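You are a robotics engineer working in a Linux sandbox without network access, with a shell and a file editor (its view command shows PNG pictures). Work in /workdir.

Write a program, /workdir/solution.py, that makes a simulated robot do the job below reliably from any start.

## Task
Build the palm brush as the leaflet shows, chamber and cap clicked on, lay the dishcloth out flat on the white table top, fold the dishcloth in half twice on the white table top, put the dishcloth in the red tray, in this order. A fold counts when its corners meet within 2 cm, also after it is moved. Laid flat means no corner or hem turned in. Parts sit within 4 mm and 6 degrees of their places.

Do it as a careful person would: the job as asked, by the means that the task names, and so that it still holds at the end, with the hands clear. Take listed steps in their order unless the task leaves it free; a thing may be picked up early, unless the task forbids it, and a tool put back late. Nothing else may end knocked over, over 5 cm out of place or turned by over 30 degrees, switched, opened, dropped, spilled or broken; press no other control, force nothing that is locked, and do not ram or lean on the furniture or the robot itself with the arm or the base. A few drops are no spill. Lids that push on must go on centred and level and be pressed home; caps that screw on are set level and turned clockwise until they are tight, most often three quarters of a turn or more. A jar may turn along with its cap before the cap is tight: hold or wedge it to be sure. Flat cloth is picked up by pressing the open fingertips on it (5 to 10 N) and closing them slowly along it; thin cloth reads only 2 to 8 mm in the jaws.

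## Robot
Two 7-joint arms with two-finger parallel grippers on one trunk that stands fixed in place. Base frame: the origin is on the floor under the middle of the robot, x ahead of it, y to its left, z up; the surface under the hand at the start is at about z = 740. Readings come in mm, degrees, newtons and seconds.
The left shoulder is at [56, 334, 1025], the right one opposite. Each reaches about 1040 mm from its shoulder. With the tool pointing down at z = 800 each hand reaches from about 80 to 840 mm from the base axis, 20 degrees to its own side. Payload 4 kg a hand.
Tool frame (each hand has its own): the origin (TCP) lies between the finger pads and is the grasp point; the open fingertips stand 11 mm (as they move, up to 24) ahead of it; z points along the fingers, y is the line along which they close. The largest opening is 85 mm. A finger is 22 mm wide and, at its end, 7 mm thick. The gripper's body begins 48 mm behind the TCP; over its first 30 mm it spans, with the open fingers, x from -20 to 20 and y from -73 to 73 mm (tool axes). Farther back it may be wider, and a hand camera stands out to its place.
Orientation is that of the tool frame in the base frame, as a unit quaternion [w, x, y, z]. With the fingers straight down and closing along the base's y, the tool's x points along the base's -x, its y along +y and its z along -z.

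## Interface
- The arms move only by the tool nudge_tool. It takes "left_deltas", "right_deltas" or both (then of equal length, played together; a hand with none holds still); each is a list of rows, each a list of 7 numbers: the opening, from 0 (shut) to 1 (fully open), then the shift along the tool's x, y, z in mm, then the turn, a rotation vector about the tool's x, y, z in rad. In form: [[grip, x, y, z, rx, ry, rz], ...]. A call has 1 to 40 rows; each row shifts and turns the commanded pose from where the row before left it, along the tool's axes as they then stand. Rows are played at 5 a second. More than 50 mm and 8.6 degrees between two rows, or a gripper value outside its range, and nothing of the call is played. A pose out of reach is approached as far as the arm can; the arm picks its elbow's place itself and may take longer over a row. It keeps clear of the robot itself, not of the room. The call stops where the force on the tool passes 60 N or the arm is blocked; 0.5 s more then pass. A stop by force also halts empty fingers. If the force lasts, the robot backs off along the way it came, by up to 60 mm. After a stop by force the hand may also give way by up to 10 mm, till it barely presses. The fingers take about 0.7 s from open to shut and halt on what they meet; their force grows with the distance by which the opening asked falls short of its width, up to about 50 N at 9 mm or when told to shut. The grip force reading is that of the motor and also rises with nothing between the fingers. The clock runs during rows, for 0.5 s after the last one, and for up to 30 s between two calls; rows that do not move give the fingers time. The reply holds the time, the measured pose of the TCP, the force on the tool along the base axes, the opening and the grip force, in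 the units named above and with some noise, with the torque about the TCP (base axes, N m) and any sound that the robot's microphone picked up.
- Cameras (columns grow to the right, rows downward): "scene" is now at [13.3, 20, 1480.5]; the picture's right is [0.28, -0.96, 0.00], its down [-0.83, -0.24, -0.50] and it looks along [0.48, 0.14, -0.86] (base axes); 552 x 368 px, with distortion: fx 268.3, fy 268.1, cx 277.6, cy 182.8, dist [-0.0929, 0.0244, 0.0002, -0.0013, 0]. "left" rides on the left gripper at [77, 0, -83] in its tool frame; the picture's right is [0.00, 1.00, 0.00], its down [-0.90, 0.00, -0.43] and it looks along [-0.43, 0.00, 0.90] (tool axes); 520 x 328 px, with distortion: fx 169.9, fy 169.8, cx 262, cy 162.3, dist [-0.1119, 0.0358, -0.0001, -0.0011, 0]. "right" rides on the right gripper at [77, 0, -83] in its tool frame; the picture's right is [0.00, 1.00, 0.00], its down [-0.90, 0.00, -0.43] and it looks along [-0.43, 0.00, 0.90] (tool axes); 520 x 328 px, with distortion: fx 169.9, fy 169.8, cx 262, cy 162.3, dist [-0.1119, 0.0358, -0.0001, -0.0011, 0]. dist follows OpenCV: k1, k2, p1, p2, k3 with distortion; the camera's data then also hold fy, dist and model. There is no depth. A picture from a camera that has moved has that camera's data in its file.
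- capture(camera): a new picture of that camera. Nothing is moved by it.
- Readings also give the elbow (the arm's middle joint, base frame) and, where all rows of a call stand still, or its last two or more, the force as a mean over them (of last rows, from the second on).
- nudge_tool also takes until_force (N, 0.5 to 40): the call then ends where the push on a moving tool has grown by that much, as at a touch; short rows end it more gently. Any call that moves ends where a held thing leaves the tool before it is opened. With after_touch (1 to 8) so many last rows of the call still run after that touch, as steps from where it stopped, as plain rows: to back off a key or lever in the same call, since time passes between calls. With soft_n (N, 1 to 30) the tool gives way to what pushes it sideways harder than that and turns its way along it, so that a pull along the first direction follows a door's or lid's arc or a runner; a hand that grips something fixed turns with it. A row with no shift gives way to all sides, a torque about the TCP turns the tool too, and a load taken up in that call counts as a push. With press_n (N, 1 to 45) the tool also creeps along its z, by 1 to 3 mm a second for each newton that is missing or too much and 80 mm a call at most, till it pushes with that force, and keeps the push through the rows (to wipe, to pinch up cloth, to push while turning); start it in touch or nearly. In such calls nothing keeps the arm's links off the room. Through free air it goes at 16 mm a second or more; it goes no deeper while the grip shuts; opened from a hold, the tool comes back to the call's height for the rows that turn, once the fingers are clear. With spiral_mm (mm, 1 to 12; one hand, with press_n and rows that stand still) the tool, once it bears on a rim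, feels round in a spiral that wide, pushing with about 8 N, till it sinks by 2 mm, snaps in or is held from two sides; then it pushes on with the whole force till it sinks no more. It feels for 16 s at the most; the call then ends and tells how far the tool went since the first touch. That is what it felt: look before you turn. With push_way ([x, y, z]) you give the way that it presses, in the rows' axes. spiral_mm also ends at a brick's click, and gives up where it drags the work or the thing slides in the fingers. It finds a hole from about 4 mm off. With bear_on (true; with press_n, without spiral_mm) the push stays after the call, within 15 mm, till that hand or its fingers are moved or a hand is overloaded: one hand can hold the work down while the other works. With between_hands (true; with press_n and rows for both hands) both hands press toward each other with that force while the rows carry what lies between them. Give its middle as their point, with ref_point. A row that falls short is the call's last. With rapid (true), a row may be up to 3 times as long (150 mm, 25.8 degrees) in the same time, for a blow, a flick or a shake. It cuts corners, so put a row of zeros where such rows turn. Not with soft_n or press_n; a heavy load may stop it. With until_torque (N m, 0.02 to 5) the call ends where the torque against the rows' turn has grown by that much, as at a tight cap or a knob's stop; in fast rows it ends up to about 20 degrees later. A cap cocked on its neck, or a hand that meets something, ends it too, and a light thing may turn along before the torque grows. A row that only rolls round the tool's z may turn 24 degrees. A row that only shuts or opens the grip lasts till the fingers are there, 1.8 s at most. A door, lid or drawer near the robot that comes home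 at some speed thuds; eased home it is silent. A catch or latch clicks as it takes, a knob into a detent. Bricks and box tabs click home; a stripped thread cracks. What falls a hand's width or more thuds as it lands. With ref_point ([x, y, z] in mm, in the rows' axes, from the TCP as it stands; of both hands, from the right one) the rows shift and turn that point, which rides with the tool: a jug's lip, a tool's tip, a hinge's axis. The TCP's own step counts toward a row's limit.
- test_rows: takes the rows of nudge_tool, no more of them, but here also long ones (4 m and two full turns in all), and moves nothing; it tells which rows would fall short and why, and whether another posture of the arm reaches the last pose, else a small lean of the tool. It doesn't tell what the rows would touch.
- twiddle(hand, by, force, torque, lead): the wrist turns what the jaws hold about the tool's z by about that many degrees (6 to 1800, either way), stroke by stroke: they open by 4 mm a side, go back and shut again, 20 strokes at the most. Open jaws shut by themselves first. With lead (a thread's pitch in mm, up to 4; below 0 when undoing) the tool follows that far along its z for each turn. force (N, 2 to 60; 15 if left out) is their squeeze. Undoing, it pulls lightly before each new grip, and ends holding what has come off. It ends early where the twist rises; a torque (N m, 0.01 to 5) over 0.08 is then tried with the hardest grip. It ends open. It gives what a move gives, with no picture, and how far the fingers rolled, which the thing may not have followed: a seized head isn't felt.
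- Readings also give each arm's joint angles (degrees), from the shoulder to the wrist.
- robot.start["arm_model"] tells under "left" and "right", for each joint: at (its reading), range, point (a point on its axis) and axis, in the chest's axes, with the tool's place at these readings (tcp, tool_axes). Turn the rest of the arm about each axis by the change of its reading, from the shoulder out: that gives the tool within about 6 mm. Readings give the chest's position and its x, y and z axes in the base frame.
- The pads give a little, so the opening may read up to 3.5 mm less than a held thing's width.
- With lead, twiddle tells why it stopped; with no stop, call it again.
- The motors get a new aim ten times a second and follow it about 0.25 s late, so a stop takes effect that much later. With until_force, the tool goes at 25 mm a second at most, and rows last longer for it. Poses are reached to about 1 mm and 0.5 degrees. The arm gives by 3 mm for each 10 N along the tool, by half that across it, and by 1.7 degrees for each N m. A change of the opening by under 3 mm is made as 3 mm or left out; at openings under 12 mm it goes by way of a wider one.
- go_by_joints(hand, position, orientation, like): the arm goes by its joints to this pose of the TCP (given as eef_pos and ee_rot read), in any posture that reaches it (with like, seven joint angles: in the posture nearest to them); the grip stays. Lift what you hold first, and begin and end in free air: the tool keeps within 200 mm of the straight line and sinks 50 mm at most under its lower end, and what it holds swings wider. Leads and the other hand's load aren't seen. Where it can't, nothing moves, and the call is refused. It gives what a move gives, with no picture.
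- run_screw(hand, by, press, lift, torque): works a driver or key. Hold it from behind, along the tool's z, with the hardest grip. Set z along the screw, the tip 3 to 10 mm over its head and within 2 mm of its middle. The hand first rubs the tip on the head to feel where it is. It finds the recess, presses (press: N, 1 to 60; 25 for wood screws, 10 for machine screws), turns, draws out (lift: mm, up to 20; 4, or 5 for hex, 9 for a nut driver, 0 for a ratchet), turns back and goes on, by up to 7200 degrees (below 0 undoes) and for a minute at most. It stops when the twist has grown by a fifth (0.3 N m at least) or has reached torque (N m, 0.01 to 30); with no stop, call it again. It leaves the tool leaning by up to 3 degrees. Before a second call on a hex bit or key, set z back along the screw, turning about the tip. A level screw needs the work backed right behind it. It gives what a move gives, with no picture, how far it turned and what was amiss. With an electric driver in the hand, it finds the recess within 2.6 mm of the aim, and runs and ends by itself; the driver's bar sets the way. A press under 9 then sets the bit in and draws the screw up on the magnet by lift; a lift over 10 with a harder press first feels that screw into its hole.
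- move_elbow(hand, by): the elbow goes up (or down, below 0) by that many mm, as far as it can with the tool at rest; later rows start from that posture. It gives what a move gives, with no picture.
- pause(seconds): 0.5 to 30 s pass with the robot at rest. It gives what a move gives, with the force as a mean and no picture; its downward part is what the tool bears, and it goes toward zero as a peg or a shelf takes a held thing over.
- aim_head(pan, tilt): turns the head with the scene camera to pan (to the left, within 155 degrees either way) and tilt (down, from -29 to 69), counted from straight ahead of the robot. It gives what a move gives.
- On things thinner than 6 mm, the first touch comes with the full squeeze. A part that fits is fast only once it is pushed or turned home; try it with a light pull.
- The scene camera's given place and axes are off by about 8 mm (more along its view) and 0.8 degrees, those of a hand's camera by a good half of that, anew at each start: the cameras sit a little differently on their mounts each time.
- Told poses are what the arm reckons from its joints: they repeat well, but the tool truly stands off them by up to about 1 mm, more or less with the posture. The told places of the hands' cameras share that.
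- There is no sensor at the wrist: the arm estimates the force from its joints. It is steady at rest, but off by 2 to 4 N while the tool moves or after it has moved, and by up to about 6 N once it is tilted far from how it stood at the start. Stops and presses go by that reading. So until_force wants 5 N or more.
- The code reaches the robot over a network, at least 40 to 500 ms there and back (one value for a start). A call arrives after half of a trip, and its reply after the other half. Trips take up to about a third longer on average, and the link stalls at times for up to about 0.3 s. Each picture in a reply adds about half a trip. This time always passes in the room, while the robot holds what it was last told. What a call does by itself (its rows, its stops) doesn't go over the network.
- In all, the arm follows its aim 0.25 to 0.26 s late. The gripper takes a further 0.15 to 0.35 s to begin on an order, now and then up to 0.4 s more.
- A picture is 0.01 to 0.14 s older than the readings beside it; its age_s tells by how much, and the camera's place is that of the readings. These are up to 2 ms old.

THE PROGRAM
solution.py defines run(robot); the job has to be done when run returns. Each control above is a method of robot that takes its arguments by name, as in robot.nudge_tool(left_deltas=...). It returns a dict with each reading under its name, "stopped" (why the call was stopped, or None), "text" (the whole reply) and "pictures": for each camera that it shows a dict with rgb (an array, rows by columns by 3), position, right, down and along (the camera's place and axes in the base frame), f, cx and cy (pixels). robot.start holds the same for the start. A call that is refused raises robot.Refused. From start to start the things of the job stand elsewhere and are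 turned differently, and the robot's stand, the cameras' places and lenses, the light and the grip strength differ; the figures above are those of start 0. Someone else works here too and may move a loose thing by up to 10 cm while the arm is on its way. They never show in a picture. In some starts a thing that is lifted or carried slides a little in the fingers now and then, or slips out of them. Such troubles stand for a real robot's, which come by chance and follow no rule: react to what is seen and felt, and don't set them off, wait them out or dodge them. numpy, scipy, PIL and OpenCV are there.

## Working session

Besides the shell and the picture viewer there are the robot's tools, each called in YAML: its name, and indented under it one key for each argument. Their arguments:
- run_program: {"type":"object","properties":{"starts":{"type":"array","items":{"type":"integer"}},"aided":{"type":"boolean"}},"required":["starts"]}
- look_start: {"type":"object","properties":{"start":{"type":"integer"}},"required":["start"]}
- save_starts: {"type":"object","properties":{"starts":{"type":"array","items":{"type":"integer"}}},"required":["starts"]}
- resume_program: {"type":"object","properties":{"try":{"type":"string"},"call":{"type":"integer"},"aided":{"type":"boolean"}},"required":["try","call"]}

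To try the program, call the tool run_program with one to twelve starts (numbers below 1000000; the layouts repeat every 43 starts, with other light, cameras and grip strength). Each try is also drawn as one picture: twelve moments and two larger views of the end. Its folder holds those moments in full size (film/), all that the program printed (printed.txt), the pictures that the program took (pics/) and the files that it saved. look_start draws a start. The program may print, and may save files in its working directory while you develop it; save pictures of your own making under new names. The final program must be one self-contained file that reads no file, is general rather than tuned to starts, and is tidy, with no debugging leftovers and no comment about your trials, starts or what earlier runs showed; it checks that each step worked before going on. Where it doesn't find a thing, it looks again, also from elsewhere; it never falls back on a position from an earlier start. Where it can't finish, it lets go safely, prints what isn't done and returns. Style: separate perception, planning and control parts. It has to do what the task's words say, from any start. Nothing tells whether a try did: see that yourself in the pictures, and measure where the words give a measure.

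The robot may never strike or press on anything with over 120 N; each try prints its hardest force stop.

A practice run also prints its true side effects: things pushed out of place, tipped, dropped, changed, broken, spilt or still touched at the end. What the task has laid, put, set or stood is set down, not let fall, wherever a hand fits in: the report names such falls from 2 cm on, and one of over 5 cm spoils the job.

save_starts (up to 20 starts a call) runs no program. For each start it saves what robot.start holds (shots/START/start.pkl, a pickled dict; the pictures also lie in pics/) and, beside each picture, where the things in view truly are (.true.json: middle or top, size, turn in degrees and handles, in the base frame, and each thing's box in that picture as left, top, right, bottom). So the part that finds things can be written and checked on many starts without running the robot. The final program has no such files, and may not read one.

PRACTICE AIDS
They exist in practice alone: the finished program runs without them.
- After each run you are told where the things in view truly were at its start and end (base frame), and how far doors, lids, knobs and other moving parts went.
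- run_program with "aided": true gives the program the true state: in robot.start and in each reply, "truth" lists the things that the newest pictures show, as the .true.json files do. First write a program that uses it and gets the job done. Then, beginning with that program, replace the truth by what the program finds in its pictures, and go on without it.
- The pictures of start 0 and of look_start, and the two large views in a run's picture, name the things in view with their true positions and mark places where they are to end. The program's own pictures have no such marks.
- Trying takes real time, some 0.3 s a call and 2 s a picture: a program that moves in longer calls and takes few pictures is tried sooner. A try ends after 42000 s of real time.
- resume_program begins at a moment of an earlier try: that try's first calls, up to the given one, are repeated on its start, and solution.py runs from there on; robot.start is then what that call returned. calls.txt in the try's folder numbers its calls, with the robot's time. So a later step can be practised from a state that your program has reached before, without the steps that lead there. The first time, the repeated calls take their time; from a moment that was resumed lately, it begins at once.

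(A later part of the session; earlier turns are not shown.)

```bash
cd /workdir && cat f/00_head.py f/10_geometry.py f/20_view.py f/60_control.py
```

```text
"""Build the palm brush, lay the dishcloth flat, fold it twice and put it in the tray.

The file has five parts: geometry, perception (pictures to measurements), planning
(measurements to poses), control (poses to robot calls) and the job that joins them.
Lengths are in mm, angles in degrees, forces in N; places are in the base frame.
"""
import itertools
import math
from contextlib import suppress
from dataclasses import dataclass, field, replace
from functools import cached_property

import cv2
import numpy as np
from scipy.ndimage import gaussian_filter1d
from scipy.optimize import least_squares
from scipy.spatial import cKDTree
from scipy.spatial.transform import Rotation

HANDS = ("left", "right")
SIDE = {"left": 1, "right": -1}
SHOULDER = {"left": np.array([60.0, 330.0, 1025.0]), "right": np.array([60.0, -330.0, 1025.0])}
WRIST_TO_TCP = 309.5
WRIST_RANGE = (264.0, 722.0)  # usable distances from shoulder to wrist
CAMERA_ON_TOOL = np.array([77.0, 0.0, -83.0])
FULL_OPEN = 85.0
CRUISE_Z = 890.0  # fingertips at this height pass over everything on the table
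TABLE_Z = 740.0
WORK_AREA = ((260.0, -520.0), (840.0, 520.0))

TRAY_SIZE = (210.0, 200.0)
TRAY_RIM_Z = TABLE_Z + 28
TRAY_FLOOR_Z = TABLE_Z + 4
CLOTH_SIDE = 296.0
STRIPE_PITCH = CLOTH_SIDE / 6
STRIPE_WIDTH = STRIPE_PITCH / 4
LEAFLET_FOOT = 700.0  # leaflets may stand anywhere beyond this x
LEAFLET_SLOPE = 0.5  # how far a leaflet leans back for each mm of its height


class Trouble(Exception):
    """A step did not go as planned."""
# ======================================================================================
# Geometry
# ======================================================================================

POINTING_DOWN = np.diag([-1.0, 1.0, -1.0])


def norm(vector):
    return float(np.linalg.norm(vector))


def unit(vector):
    return np.asarray(vector, float) / max(norm(vector), 1e-9)


def heading(vector):
    return math.degrees(math.atan2(vector[1], vector[0]))


def toward(degrees):
    return np.array([math.cos(math.radians(degrees)), math.sin(math.radians(degrees))])


def left_of(vector):
    return np.array([-vector[1], vector[0]])


def wrap(degrees, period=360.0):
    return (degrees + period / 2) % period - period / 2


def at_height(xy, z):
    """Points of the plane, one or many, raised to height z."""
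    xy = np.asarray(xy, float)[..., :2]
    return np.concatenate([xy, np.broadcast_to(z, xy.shape[:-1])[..., None]], axis=-1)


def grid_of(low, high, cell):
    """Evenly spaced points of a rectangle, x along the rows."""
    return np.stack(np.meshgrid(np.arange(low[0], high[0], cell), np.arange(low[1], high[1], cell),
                                indexing="ij"), axis=-1).astype(float)


def turning(rotation_vector):
    return cv2.Rodrigues(np.radians(np.asarray(rotation_vector, float)))[0]


def finger_reach(width):
    """How far the fingertips stand ahead of the TCP at this opening."""
    return math.sqrt(57.15 ** 2 - (width / 2 - 5.8) ** 2) - 33.05


@dataclass(frozen=True)
class Pose:
    """A hand's place and opening.

    The hand is turned by yaw about the vertical (not wrapped, since the wrist cannot spin
    freely; at 0 its camera is on the robot's side), then its wrist leans along the
    horizontal vector lean, whose length is the angle.
    """

    tcp: np.ndarray
    yaw: float
    lean: np.ndarray = field(default_factory=lambda: np.zeros(2))
    width: float = 0.0

    @cached_property
    def axes(self):
        return turning([*left_of(self.lean), 0]) @ turning([0, 0, self.yaw]) @ POINTING_DOWN

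    @property
    def tip(self):
        return self.tcp + self.axes[:, 2] * finger_reach(self.width)

    @property
    def wrist(self):
        return self.tcp - self.axes[:, 2] * WRIST_TO_TCP

    @staticmethod
    def at_tip(tip, yaw, lean=(0, 0), width=0.0):
        """The pose whose fingertips are centred on tip."""
        pose = Pose(np.asarray(tip, float), yaw, np.asarray(lean, float), width)
        return pose.shifted(-pose.axes[:, 2] * finger_reach(width))

    def shifted(self, shift):
        return replace(self, tcp=self.tcp + shift)

    def raised(self, rise):
        return self.shifted([0, 0, rise])

    def tip_at(self, z):
        return self.raised(z - self.tip[2])

    def opened(self, width):
        """The same place for the TCP, at another opening."""
        return replace(self, width=width)

    def spread(self, width):
        """The same place for the fingertips, at another opening."""
        return Pose.at_tip(self.tip, self.yaw, self.lean, width)

    def blend(self, other, share):
        def mix(a, b):
            return a + (b - a) * share
        return Pose(mix(self.tcp, other.tcp), mix(self.yaw, other.yaw),
                    mix(self.lean, other.lean), mix(self.width, other.width))


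def wrist_turn(hand, place, yaw):
    """How far this yaw winds the wrist from its stop: from 0 to about 345 degrees."""
    return SIDE[hand] * (yaw - heading(np.asarray(place)[:2] - SHOULDER[hand][:2]))


def unwound(hand, place, yaw):
    """The value of this yaw that the hand's wrist can take at this place."""
    turn = wrist_turn(hand, place, yaw)
    return yaw + SIDE[hand] * ((turn + 10) % 360 - 10 - turn)


def tool_axes(reading, hand):
    w, x, y, z = reading[hand + "_ee_rot"]
    return Rotation.from_quat([x, y, z, w]).as_matrix()
# ======================================================================================
# Perception
# ======================================================================================

class View:
    """A picture with the place of its camera; tool is the pose of the hand that carries it."""

    def __init__(self, picture, mount_error, tool=None):
        self.rgb = np.asarray(picture["rgb"], np.float32)
        self.focal = np.array([picture["f"], picture.get("fy", picture["f"])], float)
        self.centre = np.array([picture["cx"], picture["cy"]], float)
        self.distortion = np.array(picture.get("dist", np.zeros(5)), float)
        self.told_position = np.array(picture["position"], float)
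        told = np.array([picture["right"], picture["down"], picture["along"]], float).T
        self.told_axes = Rotation.from_matrix(told).as_matrix()
        self.correct(mount_error)
        self.last_row = self._gripper_rows(tool)
        self.tints = self._tints()

    def _gripper_rows(self, tool):
        """For each column, the row where the gripper may begin."""
        rows, columns = self.rgb.shape[:2]
        if tool is None:
            return np.full(columns, rows - 2.0)
        half, tip = tool.width / 2, finger_reach(tool.width) + 5
        outline = np.array([[22, -100, -50], [15, -half - 16, tip], [15, half + 16, tip], [22, 100, -50],
                            [15, 5 - half, tip], [15, half - 5, tip], [22, 0, -38]])
        u, v = self.project(tool.tcp + outline @ tool.axes.T).T
        last = np.interp(np.arange(columns), u[:4], v[:4], left=rows, right=rows)
        last[int(u[4]):int(u[5])] = v[6]
        return np.minimum(last, rows - 2.0)

    def _tints(self):
        """Per pixel: red and blue against green, and lightness; logarithms, 0 on the table."""
        red, green, blue = np.moveaxis(np.log(cv2.GaussianBlur(self.rgb, (0, 0), 0.7) + 4), -1, 0)
        tints = np.dstack([red - green, blue - green, green])
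        pixels = self.project(at_height(grid_of(*WORK_AREA, 12.0), TABLE_Z))
        table = self.sample(pixels, tints)[self.shows(pixels)]
        table = table[np.abs(table[:, :2]).max(axis=1) < 0.22]
        if len(table) < 10:
            return tints - [0, 0, np.percentile(green, 90)]
        return tints - np.median(table[table[:, 2] >= np.median(table[:, 2])], axis=0)

    def correct(self, mount_error):
        """Apply the camera's error on its mount: a shift and a turn, in its own axes."""
        self.position = self.told_position + self.told_axes @ mount_error[:3]
        self.axes = self.told_axes @ turning(mount_error[3:])

    def project(self, points):
        """Pixels (column, row) of points; far outside the picture for those out of view."""
        local = (np.asarray(points, float) - self.position) @ self.axes
        depth = np.maximum(local[..., 2], 1e-3)
        x, y = np.clip(local[..., 0] / depth, -4, 4), np.clip(local[..., 1] / depth, -4, 4)
        k1, k2, p1, p2, k3 = self.distortion
        r2 = x * x + y * y
        gain = 1 + r2 * (k1 + r2 * (k2 + r2 * k3))
        bent = np.stack([x * gain + 2 * p1 * x * y + p2 * (r2 + 2 * x * x),
                         y * gain + 2 * p2 * x * y + p1 * (r2 + 2 * y * y)], axis=-1)
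        return bent * self.focal + self.centre

    def on_plane(self, pixels, z):
        """Where the rays through these pixels meet the level plane at height z."""
        bent = (np.asarray(pixels, float).reshape(-1, 1, 2) - self.centre) / self.focal
        stop = (cv2.TERM_CRITERIA_COUNT, 25, 0)
        flat = cv2.undistortPointsIter(bent, np.eye(3), self.distortion, None, None, stop)
        rays = at_height(flat[:, 0], 1.0) @ self.axes.T
        return self.position[:2] + rays[:, :2] * ((z - self.position[2]) / rays[:, 2:])

    def sample(self, pixels, image=None):
        pixels = np.asarray(pixels, np.float32)
        return cv2.remap(self.rgb if image is None else image, pixels[..., 0], pixels[..., 1],
                         cv2.INTER_LINEAR, borderMode=cv2.BORDER_REPLICATE)

    def shows(self, pixels):
        """Which pixels lie in the picture and clear of the gripper."""
        u, v = pixels[..., 0], pixels[..., 1]
        column = np.clip(u, 0, len(self.last_row) - 1).astype(int)
        return (u > 1) & (u < len(self.last_row) - 2) & (v > 1) & (v < self.last_row[column])


class TopView:
    """A picture redrawn as a map of the level plane at height z."""

    def __init__(self, view, z, low, high, cell):
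        self.cell = cell
        self.places = grid_of(low, high, cell)
        pixels = view.project(at_height(self.places, z))
        self.seen = view.shows(pixels)
        self.tints = view.sample(pixels, view.tints)
        self.red, self.blue, self.light = np.moveaxis(self.tints, -1, 0)

    def place(self, cells):
        """Places of cells given in OpenCV's order."""
        return self.places[0, 0] + np.asarray(cells, float)[..., ::-1] * self.cell

    def read(self, values, places):
        """The values of a map at these places."""
        rows, columns = np.moveaxis((places - self.places[0, 0]) / self.cell, -1, 0).astype(np.float32)
        return cv2.remap(values.astype(np.float32), columns, rows, cv2.INTER_LINEAR)

    def ring_mean(self, values, inner, outer):
        """For each cell, the mean of the values from inner to outer mm around it."""
        count = int(outer / self.cell) + 1
        radii = np.linalg.norm(grid_of([-count] * 2, [count + 1] * 2, 1), axis=-1) * self.cell
        ring = ((radii >= inner) & (radii <= outer)).astype(np.float32)
        seen = self.seen.astype(np.float32)
        weight = np.maximum(cv2.filter2D(seen, -1, ring), 0.7 * ring.sum())
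        return cv2.filter2D(values.astype(np.float32) * seen, -1, ring) / weight

    def patches(self, mask):
        """The connected patches of a mask, largest first."""
        count, labels, stats, _ = cv2.connectedComponentsWithStats(mask.astype(np.uint8))
        order = 1 + np.argsort(-stats[1:, cv2.CC_STAT_AREA])
        return [labels == label for label in order[:8]]

    def outline(self, patch):
        """The outer edge of a patch, anticlockwise, a point each millimetre."""
        fine = cv2.resize(cv2.GaussianBlur(patch.astype(np.float32), (0, 0), 0.8), None, fx=3, fy=3) > 0.45
        contours = cv2.findContours(fine.astype(np.uint8), cv2.RETR_EXTERNAL, cv2.CHAIN_APPROX_NONE)[0]
        points = gaussian_filter1d(self.place((max(contours, key=len)[:, 0] - 1) / 3), 3, axis=0, mode="wrap")
        if cv2.contourArea(points.astype(np.float32), oriented=True) < 0:
            points = points[::-1]
        run = np.cumsum(np.linalg.norm(points - np.roll(points, 1, axis=0), axis=1))
        return np.stack([np.interp(np.arange(run[-1]), run, axis, period=run[-1]) for axis in points.T], axis=1)

    def shape(self, operation, mask, size):
        """Open, close, grow or shrink a mask with a disc of this diameter."""
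        cells = 2 * int(size / self.cell / 2) + 1
        disc = cv2.getStructuringElement(cv2.MORPH_ELLIPSE, (cells, cells))
        return cv2.morphologyEx(mask.astype(np.uint8), operation, disc).astype(bool)


def ramp(values, low, high):
    """0 at low, 1 at high, and level beyond them."""
    return np.clip((values - low) / (high - low), 0, 1)


def find_edges(view, image, points, outward, reach):
    """Along outward through each point: the pixel where the image falls most, and by how much."""
    offsets = np.linspace(-reach, reach, 49)
    pixels = view.project(points[:, None] + offsets[None, :, None] * outward[:, None])
    profiles = cv2.GaussianBlur(view.sample(pixels, image.astype(np.float32)), (9, 1), 1.5)
    falls = profiles[:, :-2] - profiles[:, 2:]
    peaks = np.maximum(falls - 0.6 * falls.max(axis=1, keepdims=True), 0)
    peaks *= np.abs(np.arange(47) - falls.argmax(axis=1)[:, None]) < 12
    steps = (peaks * offsets[1:-1]).sum(axis=1) / np.maximum(peaks.sum(axis=1), 1e-9)
    contrast = np.where(peaks > 0, falls, 0).sum(axis=1) * view.shows(pixels).all(axis=1) / 2
    return view.project(points + steps[:, None] * outward), contrast
# ======================================================================================
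# Control
# ======================================================================================

class Arms:
    """Moves the two hands along straight lines and keeps the latest readings."""

    def __init__(self, robot):
        self.robot = robot
        self.reading = dict(robot.start)
        self.asked_width = {hand: min(self.width(hand), FULL_OPEN) for hand in HANDS}
        self.mount_error = {camera: np.zeros(6) for camera in (*HANDS, "scene")}
        self.calls = self.snaps = 0

    def call(self, control, **arguments):
        try:
            reply = getattr(self.robot, control)(**arguments)
        except self.robot.Refused as refusal:
            raise Trouble(f"the robot refused: {refusal}") from refusal
        self.reading.update(reply)
        self.calls += 1
        self.snaps += sum(line.startswith("heard") and ("snap" in line or "click" in line)
                          for line in reply["text"].splitlines())
        return reply

    # Readings

    def width(self, hand):
        return self.reading[hand + "_grip_width"]

    def squeeze(self, hand):
        return self.reading[hand + "_grasp_force"]

    def force(self, hand):
        return np.array(self.reading[hand + "_wrist_force"], float)

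    def joints(self, hand):
        return np.array(self.reading[hand + "_joint angles"], float)

    def pose(self, hand):
        axes = tool_axes(self.reading, hand)
        lean = unit(-axes[:2, 2]) * math.degrees(math.acos(min(1.0, -axes[2, 2])))
        upright = turning([*left_of(lean), 0]).T @ axes
        tcp, yaw = np.array(self.reading[hand + "_eef_pos"], float), heading(upright[:2, 1]) - 90
        missing = 180 - self.joints(hand)[[4, 6]].sum() - wrist_turn(hand, tcp, yaw)
        return Pose(tcp, yaw + SIDE[hand] * 360 * round(missing / 360), lean, self.asked_width[hand])

    def look(self, camera):
        reply = self.call("capture", camera=camera)
        tool = None if camera == "scene" else self.pose(camera).opened(self.width(camera))
        return View(reply["pictures"][camera], self.mount_error[camera], tool)

    # Moves

    @staticmethod
    def _row(before, after):
        shift = before.axes.T @ (after.tcp - before.tcp)
        turn = Rotation.from_matrix(before.axes.T @ after.axes).as_rotvec()
        return [float(x) for x in (np.clip(after.width / FULL_OPEN, 0, 1), *shift, *turn)]

    def _steps(self, way, step, turn):
        """Cut a way, a list of {hand: pose}, into the poses of single rows."""
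        now = {hand: self.pose(hand) for hand in HANDS if any(hand in stop for stop in way)}
        steps = [now]
        for stop in way:
            goal = {**now, **stop}
            count = 1
            for hand in now:
                a, b = now[hand], goal[hand]
                angle = math.hypot(b.yaw - a.yaw, norm(b.lean - a.lean))
                count = max(count, math.ceil(norm(b.tcp - a.tcp) / step), math.ceil(angle / turn))
            steps += [{hand: now[hand].blend(goal[hand], (i + 1) / count) for hand in now}
                      for i in range(count)]
            now = goal
        return steps

    def _rows(self, steps):
        return {hand + "_deltas": [self._row(a[hand], b[hand]) for a, b in zip(steps, steps[1:])]
                for hand in steps[0]}

    def _play(self, steps, **options):
        """Play the steps; return the reason if they were cut short."""
        for first in range(0, len(steps) - 1, 40):
            part = steps[first:first + 41]
            self.call("nudge_tool", **self._rows(part), **options)
            self.asked_width.update({hand: pose.width for hand, pose in part[-1].items()})
            if self.reading["stopped"]:
                return self.reading["stopped"]
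            if "out of reach" in self.reading["text"]:
                return "out of reach"
        return None

    def _distance(self, hand, pose):
        """How far the hand is from a pose; a degree counts like a millimetre."""
        turn = Rotation.from_matrix(tool_axes(self.reading, hand).T @ pose.axes).magnitude()
        return norm(pose.tcp - self.reading[hand + "_eef_pos"]) + math.degrees(turn)

    def move(self, *way, step=30.0, turn=6.0, within=8.0, **options):
        """Go through the stops of a way. Raise Trouble if the hands do not arrive."""
        steps = self._steps(way, step, turn)
        reason = self._play(steps, **options)
        for _ in range(3):
            if reason and "left the tool" in reason:
                gaps = [sum(self._distance(hand, pose) + abs(pose.width - self.width(hand))
                            for hand, pose in stop.items()) for stop in steps[:-1]]
                steps = self._steps(steps[int(np.argmin(gaps)) + 1:], step, turn)
                reason = self._play(steps, **options)
        if reason and any(self._distance(hand, pose) > within for hand, pose in steps[-1].items()):
            raise Trouble(f"a move ended early ({reason})")

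    def travel(self, *way):
        """Move quickly through free air."""
        self.move(*way, step=46.0, turn=8.0)

    def settle(self, goal, step=15.0):
        """Move, then take out what error is left."""
        self.move(goal, step=step)
        if any(norm(self.pose(hand).tcp - pose.tcp) > 0.6 for hand, pose in goal.items()):
            self.move(goal)

    def fly(self, goal, over=CRUISE_Z):
        """Go up until the fingertips are at height over, across, and down to the goal.

        Hands that would come close on the way go across farther apart.
        """
        def high(poses, apart=0):
            return {hand: reaching(hand, pose.tip_at(max(pose.tip[2], over)).shifted([0, SIDE[hand] * apart, 0]))
                    for hand, pose in poses.items()}
        now = {hand: self.pose(hand) for hand in goal}
        way = [high(now), high(goal)]
        if len(goal) == 2 and min(map(gap_between, self._steps(way, 46.0, 16.0))) < 20:
            way[1:1] = high(now, 60), high(goal, 60)
        self.travel(*way, goal)

    def rise(self, hands, by):
        self.move({hand: reaching(hand, self.pose(hand).raised(by)) for hand in hands}, step=15.0)

    def park(self):
        """Take the empty hands out to the sides, in their usual postures."""
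        def astray(hand):
            return self._distance(hand, parked(hand)) > 10
        goal = {hand: parked(hand) for hand in HANDS if astray(hand) and not self.wound(hand)}
        if goal:
            with suppress(Trouble):
                self.fly(goal)
        for hand in HANDS:
            if astray(hand) or self.wound(hand):
                self.unwind(hand)
        self.raise_elbows(30)

    def wound(self, hand):
        """Whether the wrist has passed over to its other bend, or the arm is much twisted."""
        _, _, upper_arm, _, forearm, wrist, _ = self.joints(hand)
        return wrist < 0 or abs(forearm) > 100 or abs(upper_arm) > 85

    def unwind(self, hand):
        """Go up, then by the joints to the parking place."""
        with suppress(Trouble):
            self.rise([hand], max(CRUISE_Z + 50 - self.pose(hand).tip[2], 0))
        goal = parked(hand)
        joints = [-SIDE[hand] * heading(goal.tcp[:2] - SHOULDER[hand][:2]), 20, 0, 90, 0, 70,
                  180 - wrist_turn(hand, goal.tcp, goal.yaw)]
        x, y, z, w = Rotation.from_matrix(goal.axes).as_quat()
        self.call("go_by_joints", hand=hand, position=goal.tcp.tolist(), orientation=[w, x, y, z], like=joints)

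    def elbow_swing(self, hand):
        """The angle by which the elbow has swung aside from above the line from shoulder to wrist."""
        line = unit(self.pose(hand).wrist - SHOULDER[hand])
        elbow, up = (unit(np.cross(line, way)) for way in (self.reading[hand + "_elbow"] - SHOULDER[hand], [0, 0, 1]))
        return math.degrees(math.acos(np.clip(elbow @ up, -1, 1)))

    def raise_elbows(self, beyond):
        for hand in HANDS:
            if self.elbow_swing(hand) > beyond:
                with suppress(Trouble):
                    self.call("move_elbow", hand=hand, by=300)

    # Fingers and forces

    def holds(self, hand):
        return self.asked_width[hand] < self.width(hand) - 0.8 and self.squeeze(hand) > 5

    def set_width(self, hands, width):
        self.move({hand: self.pose(hand).opened(width) for hand in hands})

    def press(self, hands, force, widths, shifts=None):
        """Push along the fingers with this force while they go through these openings.

        With shifts, each hand slides that far over the table from the fourth row on.
        """
        rows = {}
        for hand in hands:
            step = self.pose(hand).axes.T @ at_height(shifts[hand], 0.0) / (len(widths) - 3) if shifts else np.zeros(3)
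            rows[hand + "_deltas"] = [[float(width) / FULL_OPEN, *(step * (row >= 3)).tolist(), 0, 0, 0]
                                      for row, width in enumerate(widths)]
        self.call("nudge_tool", **rows, press_n=force)
        self.asked_width.update({hand: float(widths[-1]) for hand in hands})

    def press_along(self, way, force):
        """Push along the fingers with this force, then go through the stops of a way that starts where the hands are."""
        steps = [way[0]] * 3 + way
        self.call("nudge_tool", **self._rows(steps), press_n=force)

    def press_down(self, hand, force, rows, shift=(0, 0)):
        """Push straight down, however the hand leans, while shifting it a little."""
        axes = self.pose(hand).axes
        step = axes.T @ at_height(shift, 0.0) / 3
        grip = self.asked_width[hand] / FULL_OPEN
        deltas = [[grip, *(step * (row < 3)).tolist(), 0, 0, 0] for row in range(rows)]
        self.call("nudge_tool", **{hand + "_deltas": deltas}, press_n=force, push_way=(-axes[2]).tolist())

    def push_until_snap(self, hand):
        """Push down harder and harder, making up for the arm's outward give, then ease off."""
        give = unit(self.pose(hand).tcp[:2] - SHOULDER[hand][:2]) * 0.13
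        snaps, pushed = self.snaps, 0.0
        for force in (8, 18, 27, 36, 45):
            if self.snaps == snaps:
                self.press_down(hand, force, 7, -give * (force - pushed))
                pushed = force
        if self.snaps == snaps and not self.reading["stopped"]:
            self.move({hand: self.pose(hand).raised(-3)}, step=1.0)
        self.move({hand: self.pose(hand).shifted(at_height(give * pushed, 0.3 * pushed + 2))}, step=4.0)
```

```bash
cd /workdir && for f in d/common.py d/cloth.py d/full.py d/stat.py d/tl.py d/v.py d/t4.py; do echo "#### $f"; cat $f; done; cat tools/lib.py; cat tools/f2.py; cat tools/pk; cat tools/sm
```

```text
#### d/common.py
import pickle, os, re
np.set_printoptions(precision=1,suppress=True,linewidth=200)
def startno(): return int(re.findall(r'start(\d+)',os.getcwd())[-1])
def runno(): return int(re.findall(r'(\d+)_start\d+',os.getcwd())[-1])
TRUTH={}; DEV={}
def note_truth(r):
    t=r.get('truth')
    if t is None: return
    if isinstance(t,dict) and 'things' in t: t=t['things']
    for x in t: TRUTH[x['name']]=x
class Spy:
    """dev wrapper: records truth and pictures"""
    def __init__(s,robot):
        s.r=robot; s.start=robot.start; s.Refused=robot.Refused; s.last=dict(robot.start); s.n=0; s.calls=0; note_truth(robot.start); DEV['spy']=s
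    def __getattr__(s,k):
        f=getattr(s.r,k)
        def g(**kw):
            r=f(**kw); note_truth(r); s.calls+=1
            if k=='capture':
                c=kw['camera']; s.n+=1
                pic=dict(r['pictures'][c]); pic['rgb']=np.asarray(pic['rgb'],np.uint8)
                pickle.dump({'cam':c,'pic':pic,'truth':dict(TRUTH),'err':DEV['arms'].mount_error[c].copy(),'read':{a:b for a,b in s.last.items() if a not in('pictures','truth','arm_model')}},open(f'v{s.n:03d}_{c}.pkl','wb'))
            elif k!='test_rows':
                j=lambda:[round(x) for x in s.last[kw['hand']+'_joint angles']]
                if k in('go_by_joints','move_elbow'): a=j()
                s.last.update(r)
                if k in('go_by_joints','move_elbow'): log(f"  by joints {k[0]} {kw['hand'][0]} {a}>{j()}".replace(', ',','))
                x=[x[:150] for x in r['text'].split('\n') if 'reach' in x or 'meet' in x or ('stopped' in x) or 'heard' in x]
                if x and k!='move_elbow': log('  ! '+str(x))
            return r
        return g
def log(text):
    s=DEV['spy']; line=f"{s.last['time']:.0f} c{s.calls} v{s.n} {text}"
    with open('log.txt','a') as f: f.write(line+'\n')
def report(text): log(text)
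_init=Arms.__init__
def _i(s,r): DEV['arms']=s; _init(s,r)
Arms.__init__=_i
#### d/cloth.py
def cc(): return np.array(TRUTH['dishcloth']['own_corners'])
def gaps():
    c=cc(); o=np.argsort(np.linalg.norm(c-c[0],axis=1)); d=np.linalg.norm(c[:,None]-c,axis=-1)
    if d.max()<100: return f"SPREAD {d.max():.0f} {(c[1:]-c[0])[:,:2].astype(int).tolist()}"
    if d[0,o[1]]<80: return f"gaps {(c[o[1]]-c[0]).astype(int).tolist()} {(c[o[2]]-c[o[3]]).astype(int).tolist()}"
    return f"sides {[int(norm(c[i]-c[i-1])) for i in range(4)]} z {(c[:,2]-740).astype(int).tolist()}"
def show(tag):
    t=TRUTH['dishcloth']
    log(f"{tag} open {t['lies_open']} top {t['top_z']-740:.0f} at {[int(x) for x in t['centre'][:2]]} {gaps()}")
def rel(tag):
    A=DEV['arms']; out=''
    for h in HANDS:
        p=A.pose(h); c=cc(); k=int(np.argmin(np.linalg.norm(c-p.tip,axis=1))); e=c[k]-p.tip
        out+=f" | {h[0]} "+(f"c{k} {e.round().astype(int).tolist()} " if norm(e)<60 else '')+f"w{A.width(h)} f{A.squeeze(h):.0f} l{norm(p.lean):.0f}"
    log('  '+tag+out)
def after(cls,name,fn):
    f=getattr(cls,name)
    def g(*a,**k):
        r=f(*a,**k); fn(name); return r
    setattr(cls,name,g)
_n=ClothFolder.next_step
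def _next(s,cloth):
    r=_n(s,cloth); f=cloth.frame(90); t=TRUTH['dishcloth']
    log(f"SEEN {t['lies_open']} top {t['top_z']-740:.0f} {gaps()} | a{cloth.area/296**2:.2f} {f.sides.round().astype(int).tolist()} {f.cuts.round().astype(int).tolist()} {r and r.__name__}".replace(', ',','))
    DEV['n']=DEV.get('n',0)+1
    if (r and r.__name__ in STOP) or DEV['n']>DEV.get('max',16): raise Done()
    return r
ClothFolder.next_step=_next
class Done(Exception): pass
STOP=[]
def cloth_run(robot):
    robot=Spy(robot); A=Arms(robot); L=Lookout(A)
    for h in HANDS: persist('calibrate',lambda:L.calibrate(h),3,A.park)
    F=ClothFolder(A,L,L.locate(DISH,TABLE_Z)); DEV['F']=F
    try: F.work()
    except Done: log('stopped')
    A.park()
#### d/full.py
_run=run
_ph=plan_hanging
def _near(p): c=cc()[:,:2]; d=np.linalg.norm(c-p,axis=1); return f"c{d.argmin()} d{d.min():.0f}"
def plan_hanging(corners,*a):
    r=_ph(corners,*a)
    if r: log('   take '+' '.join(f"{_near(k.place)} {'shal' if k.even else 'deep'}" for k in corners)+f' way {a[0]}')
    return r
_pp=plan_presses
def plan_presses(starts,ends,b):
    r=_pp(starts,ends,b)
    if DEV['F'].folds==0: log('   draw '+' '.join(f"{_near(k)} {(e-k).astype(int)}" for k,e in zip(starts,ends))+f' {bool(r)}')
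    return r
_w=ClothFolder.work
def _work(s):
    DEV['F']=s; T=[TRUTH[p.name] for p in BRUSH]
    log('BRUSH '+str([(round(float(np.hypot(*(np.array(t['centre'][:2])-T[0]['centre'][:2]))),1),round(t['centre'][2]),round(t.get('tilt',0))) for t in T]))
    pickle.dump({'table':vars(s.bench.table),'tray':vars(s.bench.tray),'brush':np.array(T[0]['centre'][:2]),'err':s.arms.mount_error},open('bench.pkl','wb'))
    _w(s)
ClothFolder.work=_work
def run(robot):
    try: _run(Spy(robot))
    except Done: log('stopped')
def resumed(robot,src):
    """a ClothFolder for a resumed try"""
    d=pickle.load(open(f'/workdir/runs/{src}_start{startno()}/bench.pkl','rb'))
    A=Arms(Spy(robot)); A.mount_error=d['err']
    L=Lookout.__new__(Lookout); L.arms=A; L.last=None
    A.look('left'); tb=TRUTH['white table top']['top']
    L.search=lambda *a: Tray(**{k:v for k,v in d['tray'].items() if k in Tray.__dataclass_fields__})
    m=ClothFolder.measure_table; ClothFolder.measure_table=lambda s: Table(tb[0]-400.5,tb[1]-695)
    F=ClothFolder(A,L,d['brush']); del L.search; ClothFolder.measure_table=m
    F.expected=np.array(TRUTH['dishcloth']['centre'][:2]); DEV['F']=F
    return F
#### d/stat.py
def offs():
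    c=cc(); o=np.argsort(c[:,2]); t=DEV['F'].bench.tray; T=np.eye(2)
    d=(c[o]-c[o[0]])[:,:2]@T.T
    sp=np.linalg.norm(c[:,None]-c,axis=-1).max()
    return f"SPREAD {sp:.0f} "+' '.join(f"c{k}({e[0]:.0f},{e[1]:.0f},z{z-740:.0f})" for k,e,z in zip(o,d[:,:2],c[o,2]))
_gaps=gaps
def gaps():
    g=_gaps()
    return offs() if g.startswith('SPREAD') else g
_lk=Cloth.likeness
def _like(a,b): r=_lk(a,b); DEV['like']=r; return r
Cloth.likeness=_like
def widths():
    A=DEV['arms']; return ' '.join(f"w{A.width(h)} f{A.squeeze(h):.0f}" for h in HANDS)+f" like {DEV.pop('like',0):.2f}"
_ch=ClothHands.carry
def _carry(s,*a): log('  held '+widths()); _ch(s,*a)
ClothHands.carry=_carry
_tf=ClothHands.take_by_faces
def _take(s,hold):
    c0=cc(); far=int(np.argmax(c0[:,0]))
    try: _tf(s,hold)
    finally:
        s.arms.look('right'); log(f"  faces {widths()} over {DEV['over']} pulled {(cc()[far]-c0[far])[:2].round()}")
ClothHands.take_by_faces=_take
_sl=Folded.slide
def _slide(s,lane):
    r=_sl(s,lane); DEV['over']=s.overhangs.round()
    if r: log(f"  slide {(r[1]-r[0]).round().astype(int).tolist()} over {DEV['over']}")
    return r
Folded.slide=_slide
_pu=Arms.push_until_snap
def _push(s,h):
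    n=s.calls; k=s.snaps; _pu(s,h); log(f"  push calls {s.calls-n} snap {s.snaps-k}")
Arms.push_until_snap=_push
_mt=ClothFolder.measure_table
def _m(s):
    t=_mt(s); tb=TRUTH['white table top']['top']; log(f"  table err {t.front-tb[0]+400:.1f} {t.right-tb[1]+695:.1f}"); return t
ClothFolder.measure_table=_m
_ut=ClothFolder.update_tray
def _u(s):
    f=find_tray
    def g(*v):
        t=f(*v); T=TRUTH['red tray']
        log(f"  tray n{len(v)} "+(f"err {(t.centre-T['centre'][:2]).round()} {wrap(t.yaw-T['yaw'],90):.0f}" if t else 'none')); return t
    globals()['find_tray']=g
    try: return _ut(s)
    finally: globals()['find_tray']=f
ClothFolder.update_tray=_u

_ps=plan_squaring
def plan_squaring(f,b):
    k=f.corners; c=cc(); log(f"  diag seen {norm(k[0]-k[2])-norm(k[1]-k[3]):.0f} true {norm(c[0]-c[2])-norm(c[1]-c[3]):.0f}"); return _ps(f,b)
#### d/tl.py
def tray_state(tag,both=False):
    A=DEV['arms']
    if both: A.look('left')
    A.look('right'); t=DEV['F'].bench.tray; a=wrap(t.yaw-90,90); T=np.array([toward(a),toward(a+90)]); c=cc(); p=(c[:,:2]-t.centre)@T.T
    log(f"  {tag} S{np.linalg.norm(c[:,None]-c,axis=-1).max():.0f} "+' '.join(f"{k}({p[k,0]:.0f},{p[k,1]:.0f},{c[k,2]-740:.0f})" for k in (0,3,2,1))+f" w{A.width('left')} {A.width('right')}")
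_pd=ClothHands.put_down
def _put(s,hold,way):
    if way is IN_TRAY: tray_state('landed',True)
    _pd(s,hold,way)
ClothHands.put_down=_put
#### d/v.py
SRC='129'; FOLDS=0
def fa(self,cloth):
    folded=self.take_near_end(cloth)
    if folded:
        A=self.arms; target=folded.fold_target(); c0=cc(); stops=folded.hold().flipping(target)
        def st(tag):
            A.look('right'); c=cc(); t=A.pose('right').tip; g=lambda v:'(%d,%d,%d)'%tuple(np.round(v))
            log(f"  at {tag} c0 {g(c[0]-c0[0])} c3 {g(c[3]-c0[3])} c1-tip {g(c[1]-t)} c2-tip {g(c[2]-t)} c1-c0 {g(c[1]-c[0])} top {TRUTH['dishcloth']['top_z']-740:.0f}")
        self.folds,self.turns,self.expected=2,0,target.ahead(-60).middle; st('grip')
        for k,s in enumerate(stops): A.move(s,step=15.0 if k<5 else 8.0,turn=8.0); st(FLIP[k][0])
        opened,*away=target.leaving(ON_TABLE)
        A.move(target.poses(*ON_TABLE[0][2:],12),opened); A.set_width(HANDS,24); st('open')
        A.move(away[0],step=8.0); st('out'); A.move(away[1],step=8.0); st('up')
        A.travel(target.poses(200,135,45,24,50)); A.park()
fa.__name__='fold_again'; ClothFolder.fold_again=fa
def experiment(F): F.smoothed=True; F.finish()
IN_TRAY=((0,0,30,160,45),(22,10,33,160,45),(26,20,85,160,45))
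def _landing(self,target):
    return [self.poses(70,100,48),self.blend(target,0.3).poses(64,125,45),target.poses(56,145,45),
            target.ahead(38).poses(IN_TRAY[0][2]+14,155,IN_TRAY[0][4]),target.ahead(LANDED).poses(*IN_TRAY[0][2:])]
SideHold.landing=_landing
#### d/t4.py
def run(robot):
    F=resumed(robot,SRC); F.folds=FOLDS; F.turns=globals().get('TURNS',0)
    if FOLDS: F.lengths=np.array([[300.,300.],[150.,148.]][FOLDS-1])
    try: experiment(F) if 'experiment' in globals() else F.finish()
    except Done: log('stopped')
    except Trouble as t: log(f'trouble {t}')
import glob,pickle,sys,numpy as np,cv2,math
exec('\n'.join(open(f).read() for f in sorted(glob.glob('/workdir/f/*.py'))))
class _T: pass
def load(f,err=None):
    d=pickle.load(open(f,'rb')); c=d['cam']; t=None
    if err is None: err=d.get('err',np.zeros(6))
    if c!='scene':
        t=_T(); t.tcp=np.array(d['read'][c+'_eef_pos']); t.axes=tool_axes(d['read'],c); t.width=d['read'][c+'_grip_width']
    v=View(d['pic'],err,t); v.truth=d['truth']; v.cam=c; v.file=f; v.read=d['read']; v.tool=t; return v
np.set_printoptions(precision=2,suppress=True,linewidth=150)
def G(p): return sorted(glob.glob('/workdir/runs/'+p))
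def sheet(ims,cols,scale=1,out='/workdir/v/a.png'):
    h=max(i.shape[0] for i in ims); w=max(i.shape[1] for i in ims); rows=-(-len(ims)//cols)
    S=np.zeros((rows*h,cols*w,3),np.uint8)
    for k,i in enumerate(ims):
        i=np.clip(i,0,255).astype(np.uint8)
        if i.ndim==2: i=np.dstack([i]*3)
        S[k//cols*h:k//cols*h+i.shape[0],k%cols*w:k%cols*w+i.shape[1]]=i
    cv2.imwrite(out,cv2.resize(S[:,:,::-1],None,fx=scale,fy=scale,interpolation=cv2.INTER_AREA if scale<1 else cv2.INTER_CUBIC))
def crop(v,P,r,z=3):
    u=v.project(np.array(P,float)); im=cv2.getRectSubPix(v.rgb,(2*r,2*r),(float(u[0]),float(u[1]))); return cv2.resize(im,None,fx=z,fy=z,interpolation=cv2.INTER_CUBIC)
def surveys(d):
    """pairs of consecutive left/right views with the cloth, of a run folder"""
    out=[]
    for f in sorted(glob.glob(d+'/v*_left.pkl')):
        n=int(f[-12:-9]); g=f[:-12]+'%03d_right.pkl'%(n+1)
        import os
        if os.path.exists(g): out.append((f,g))
    return out
def cloth_picture(pair,r=200,cell=1.25,draw=None,c=None):
    vs=[load(f) for f in pair]; t=vs[1].truth['dishcloth']; c=np.array(t['centre'][:2]) if c is None else c
    g=grid_of(c-r,c+r,cell)[::-1,::-1]; acc=0; ws=0
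    for v in vs:
        px=v.project(at_height(g,741.)); w=v.shows(px)*np.exp(-np.linalg.norm(g-v.position[:2],axis=-1)/15)+1e-30
        acc=acc+v.sample(px)*w[...,None]; ws=ws+w
    im=np.ascontiguousarray(np.clip(acc/ws[...,None],0,255).astype(np.uint8))
    P=lambda p:(int(round((c[1]+r-p[1])/cell-1)),int(round((c[0]+r-p[0])/cell-1)))
    for k,p in enumerate(t['own_corners']):
        cv2.circle(im,P(p),2,(255,0,0),-1); cv2.putText(im,str(k),(P(p)[0]+4,P(p)[1]),0,.4,(255,0,0))
    cv2.putText(im,pair[0].split('/')[-2]+' '+pair[0][-13:-9]+' %.2f'%t['lies_open'],(3,12),0,.4,(0,0,0))
    if draw: draw(im,P,vs)
    return im
def outline_draw(im,P,vs):
    c=find_cloth(vs,Table(215,-640))
    if c is None: return
    for p in c.outline[::4]: cv2.circle(im,P(p),0,(255,255,0),-1)
    for k in c.extremes():
        cv2.line(im,P(k.place),P(k.place+k.outward*(5+25*k.quality)),(0,255,0),1)
    for m,w,(a,b) in corner_pairs(c)[:1]: cv2.line(im,P(a.place),P(b.place),(255,0,255),1)
def frame_draw(im,P,vs):
    c=find_cloth(vs,Table(215,-640))
    if c is None: return
    for p in c.outline[::5]: cv2.circle(im,P(p),0,(255,255,0),-1)
    for k in c.frame(90).corners: cv2.circle(im,P(k),1,(0,255,0),-1)
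def pair(d,n): return (f'/workdir/runs/{d}/v{n-1:03d}_left.pkl',f'/workdir/runs/{d}/v{n:03d}_right.pkl')
import sys,glob,pickle,numpy as np
np.set_printoptions(precision=0,suppress=True,linewidth=200)
for r in sys.argv[1:]:
  for d in sorted(glob.glob(f'/workdir/runs/{r}*')):
    L=[l.split() for l in open(d+'/log.txt')]
    def D(n): return pickle.load(open(glob.glob(f"{d}/v{n:03d}_*.pkl")[0],'rb'))
    T=lambda n: np.array(D(n)['truth']['dishcloth']['own_corners'])
    for i,p in enumerate(L):
        if p[3]=='faces':
            n=int(p[2][1:]); a,b=T(n-1),T(n); q=[x for x in L[i:] if x[3]=='SEEN']
            if not q: break
            e=T(int(q[0][2][1:])); rd=D(n)['read']; fr=D(n)['truth']['white table top']['top'][0]-400
            pre=[x for x in L[:i] if x[3]=='SEEN'][-1]; calls=int(p[1][1:])-int(pre[1][1:])
            f=lambda v:'(%d,%d)'%tuple(v[:2]); g=lambda v:'(%d,%d,%d)'%tuple(v)
            print(d[-11:].replace('_start',':'),'n',calls,'near',g(a[1]-[fr,a[1][1],740]),g(a[2]-[fr,a[1][1],740]),'grip c0',f(b[0]-a[0]),'c3',f(b[3]-a[3]),'c1',g(b[1]-a[1]),'c2',g(b[2]-a[2]),'flip c0',f(e[0]-b[0]),'c3',f(e[3]-b[3]),'end c1',f(e[1]-a[0]),'rel',f(e[1]-e[0]),f(e[2]-e[0]))
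            break
#!/bin/bash
# pk RUN : corner offsets of the packet at each stage, in the packet's own frame (a = away from the 2nd fold, b = out over the open hems)
python - "$@" <<'P'
import sys,glob,pickle,re,numpy as np
for r in sys.argv[1:]:
  for d in sorted(glob.glob(f'/workdir/runs/{r}*')):
    print(d.split('/')[-1]); seen=0; turns=0
    for l in open(d+'/log.txt'):
        p=l.split()
        if not (('SPREAD' in l and 'SEEN' in l) or p[3] in ('landed','state')): continue
        t=pickle.load(open(glob.glob(f"{d}/v{int(p[2][1:]):03d}_*.pkl")[0],'rb'))['truth']['dishcloth']; c=np.array(t['own_corners'])
        if float(t['lies_open'])>.34 or p[-1]=='spread' and not seen: continue
        seen+=1; v=c[:,:2].mean(0)-t['centre'][:2]; a=np.arctan2(v[1],v[0])+np.pi/4
        a=np.round(a/(np.pi/2))*np.pi/2 if p[3]!='landed' and 'None' not in l and 'neaten' not in l and 'tray' not in p[3:6] else a
        T=np.array([[np.cos(a),np.sin(a)],[np.sin(a),-np.cos(a)]])
        if p[3]=='landed' or 'None' in l or 'neaten' in l or 'tray' in p[3:6]: T=np.array([[1,0],[0,1.]])
        if seen==1: o=np.argsort(c[:,2]); low=o[0]; order=[low]+[k for k in ((low+3)%4,(low+2)%4,(low+1)%4)]
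        e=(c-c[order[0]]); S=np.linalg.norm(c[:,None]-c,axis=-1).max(); H=np.linalg.norm((c[:,None]-c)[...,:2],axis=-1).max()
        print(f"  {(p[-1] if p[3]=='SEEN' else p[4] if p[3]=='state' else p[3])[:7]:7} S{S:.0f} H{H:.0f} t{t['top_z']-740:.0f} "+' '.join("%d(%.0f,%.0f,%.0f)"%(k,*(T@e[k,:2]),e[k,2]) for k in order[1:]))
        if seen>10: break
P
#!/bin/bash
# sm RUN : one-paragraph summary per start
python - "$1" <<'P'
import sys,glob,re
for d in sorted(glob.glob(f'/workdir/runs/{sys.argv[1]}*')):
    o=[]
    for l in open(d+'/log.txt'):
        p=l.rstrip().split(' ',3); c,t=p[1],p[3].strip()
        if t.startswith('SEEN'):
            w=t.split(); step=w[-1]; m=re.search(r'SPREAD (\d+)',t); g=re.search(r'gaps (\S+) (\S+)',t)
            import numpy as np
            v='S'+m[1] if m and float(w[1])<.33 and step!='spread' else 'g%.0f'%max(np.linalg.norm(eval(x)) for x in g.groups()) if g and step=='fold_again' else w[1]
            o.append(f"{c}:{v}>{ {'spread':'sp','fold_once':'F1','fold_again':'F2','put_in_tray':'T','square':'sq','neaten':'n','turn':'t','smooth':'sm'}.get(step,step)}")
        elif t.startswith('BRUSH'): b=eval(t[6:]); o.append(f"B{max(x[0] for x in b)}/{b[-1][1]}")
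        elif t.startswith('draw'): o.append('d')
        elif t.startswith(('take','diag','held','faces','slide','push','tray n','table err','by joints','span','landed','check the brush')) or 'is in place' in t or 'left the tool' in t or 'snap' in t or 'click' in t: pass
        else: o.append(f"[{c} {t[:70]}]")
    e=[l for l in open(d+'/printed.txt') if 'Error' in l]
    print(d.split('/')[-1],p[0]+'s',' '.join(o)[:900],e[-1][:150] if e else '')
P
```

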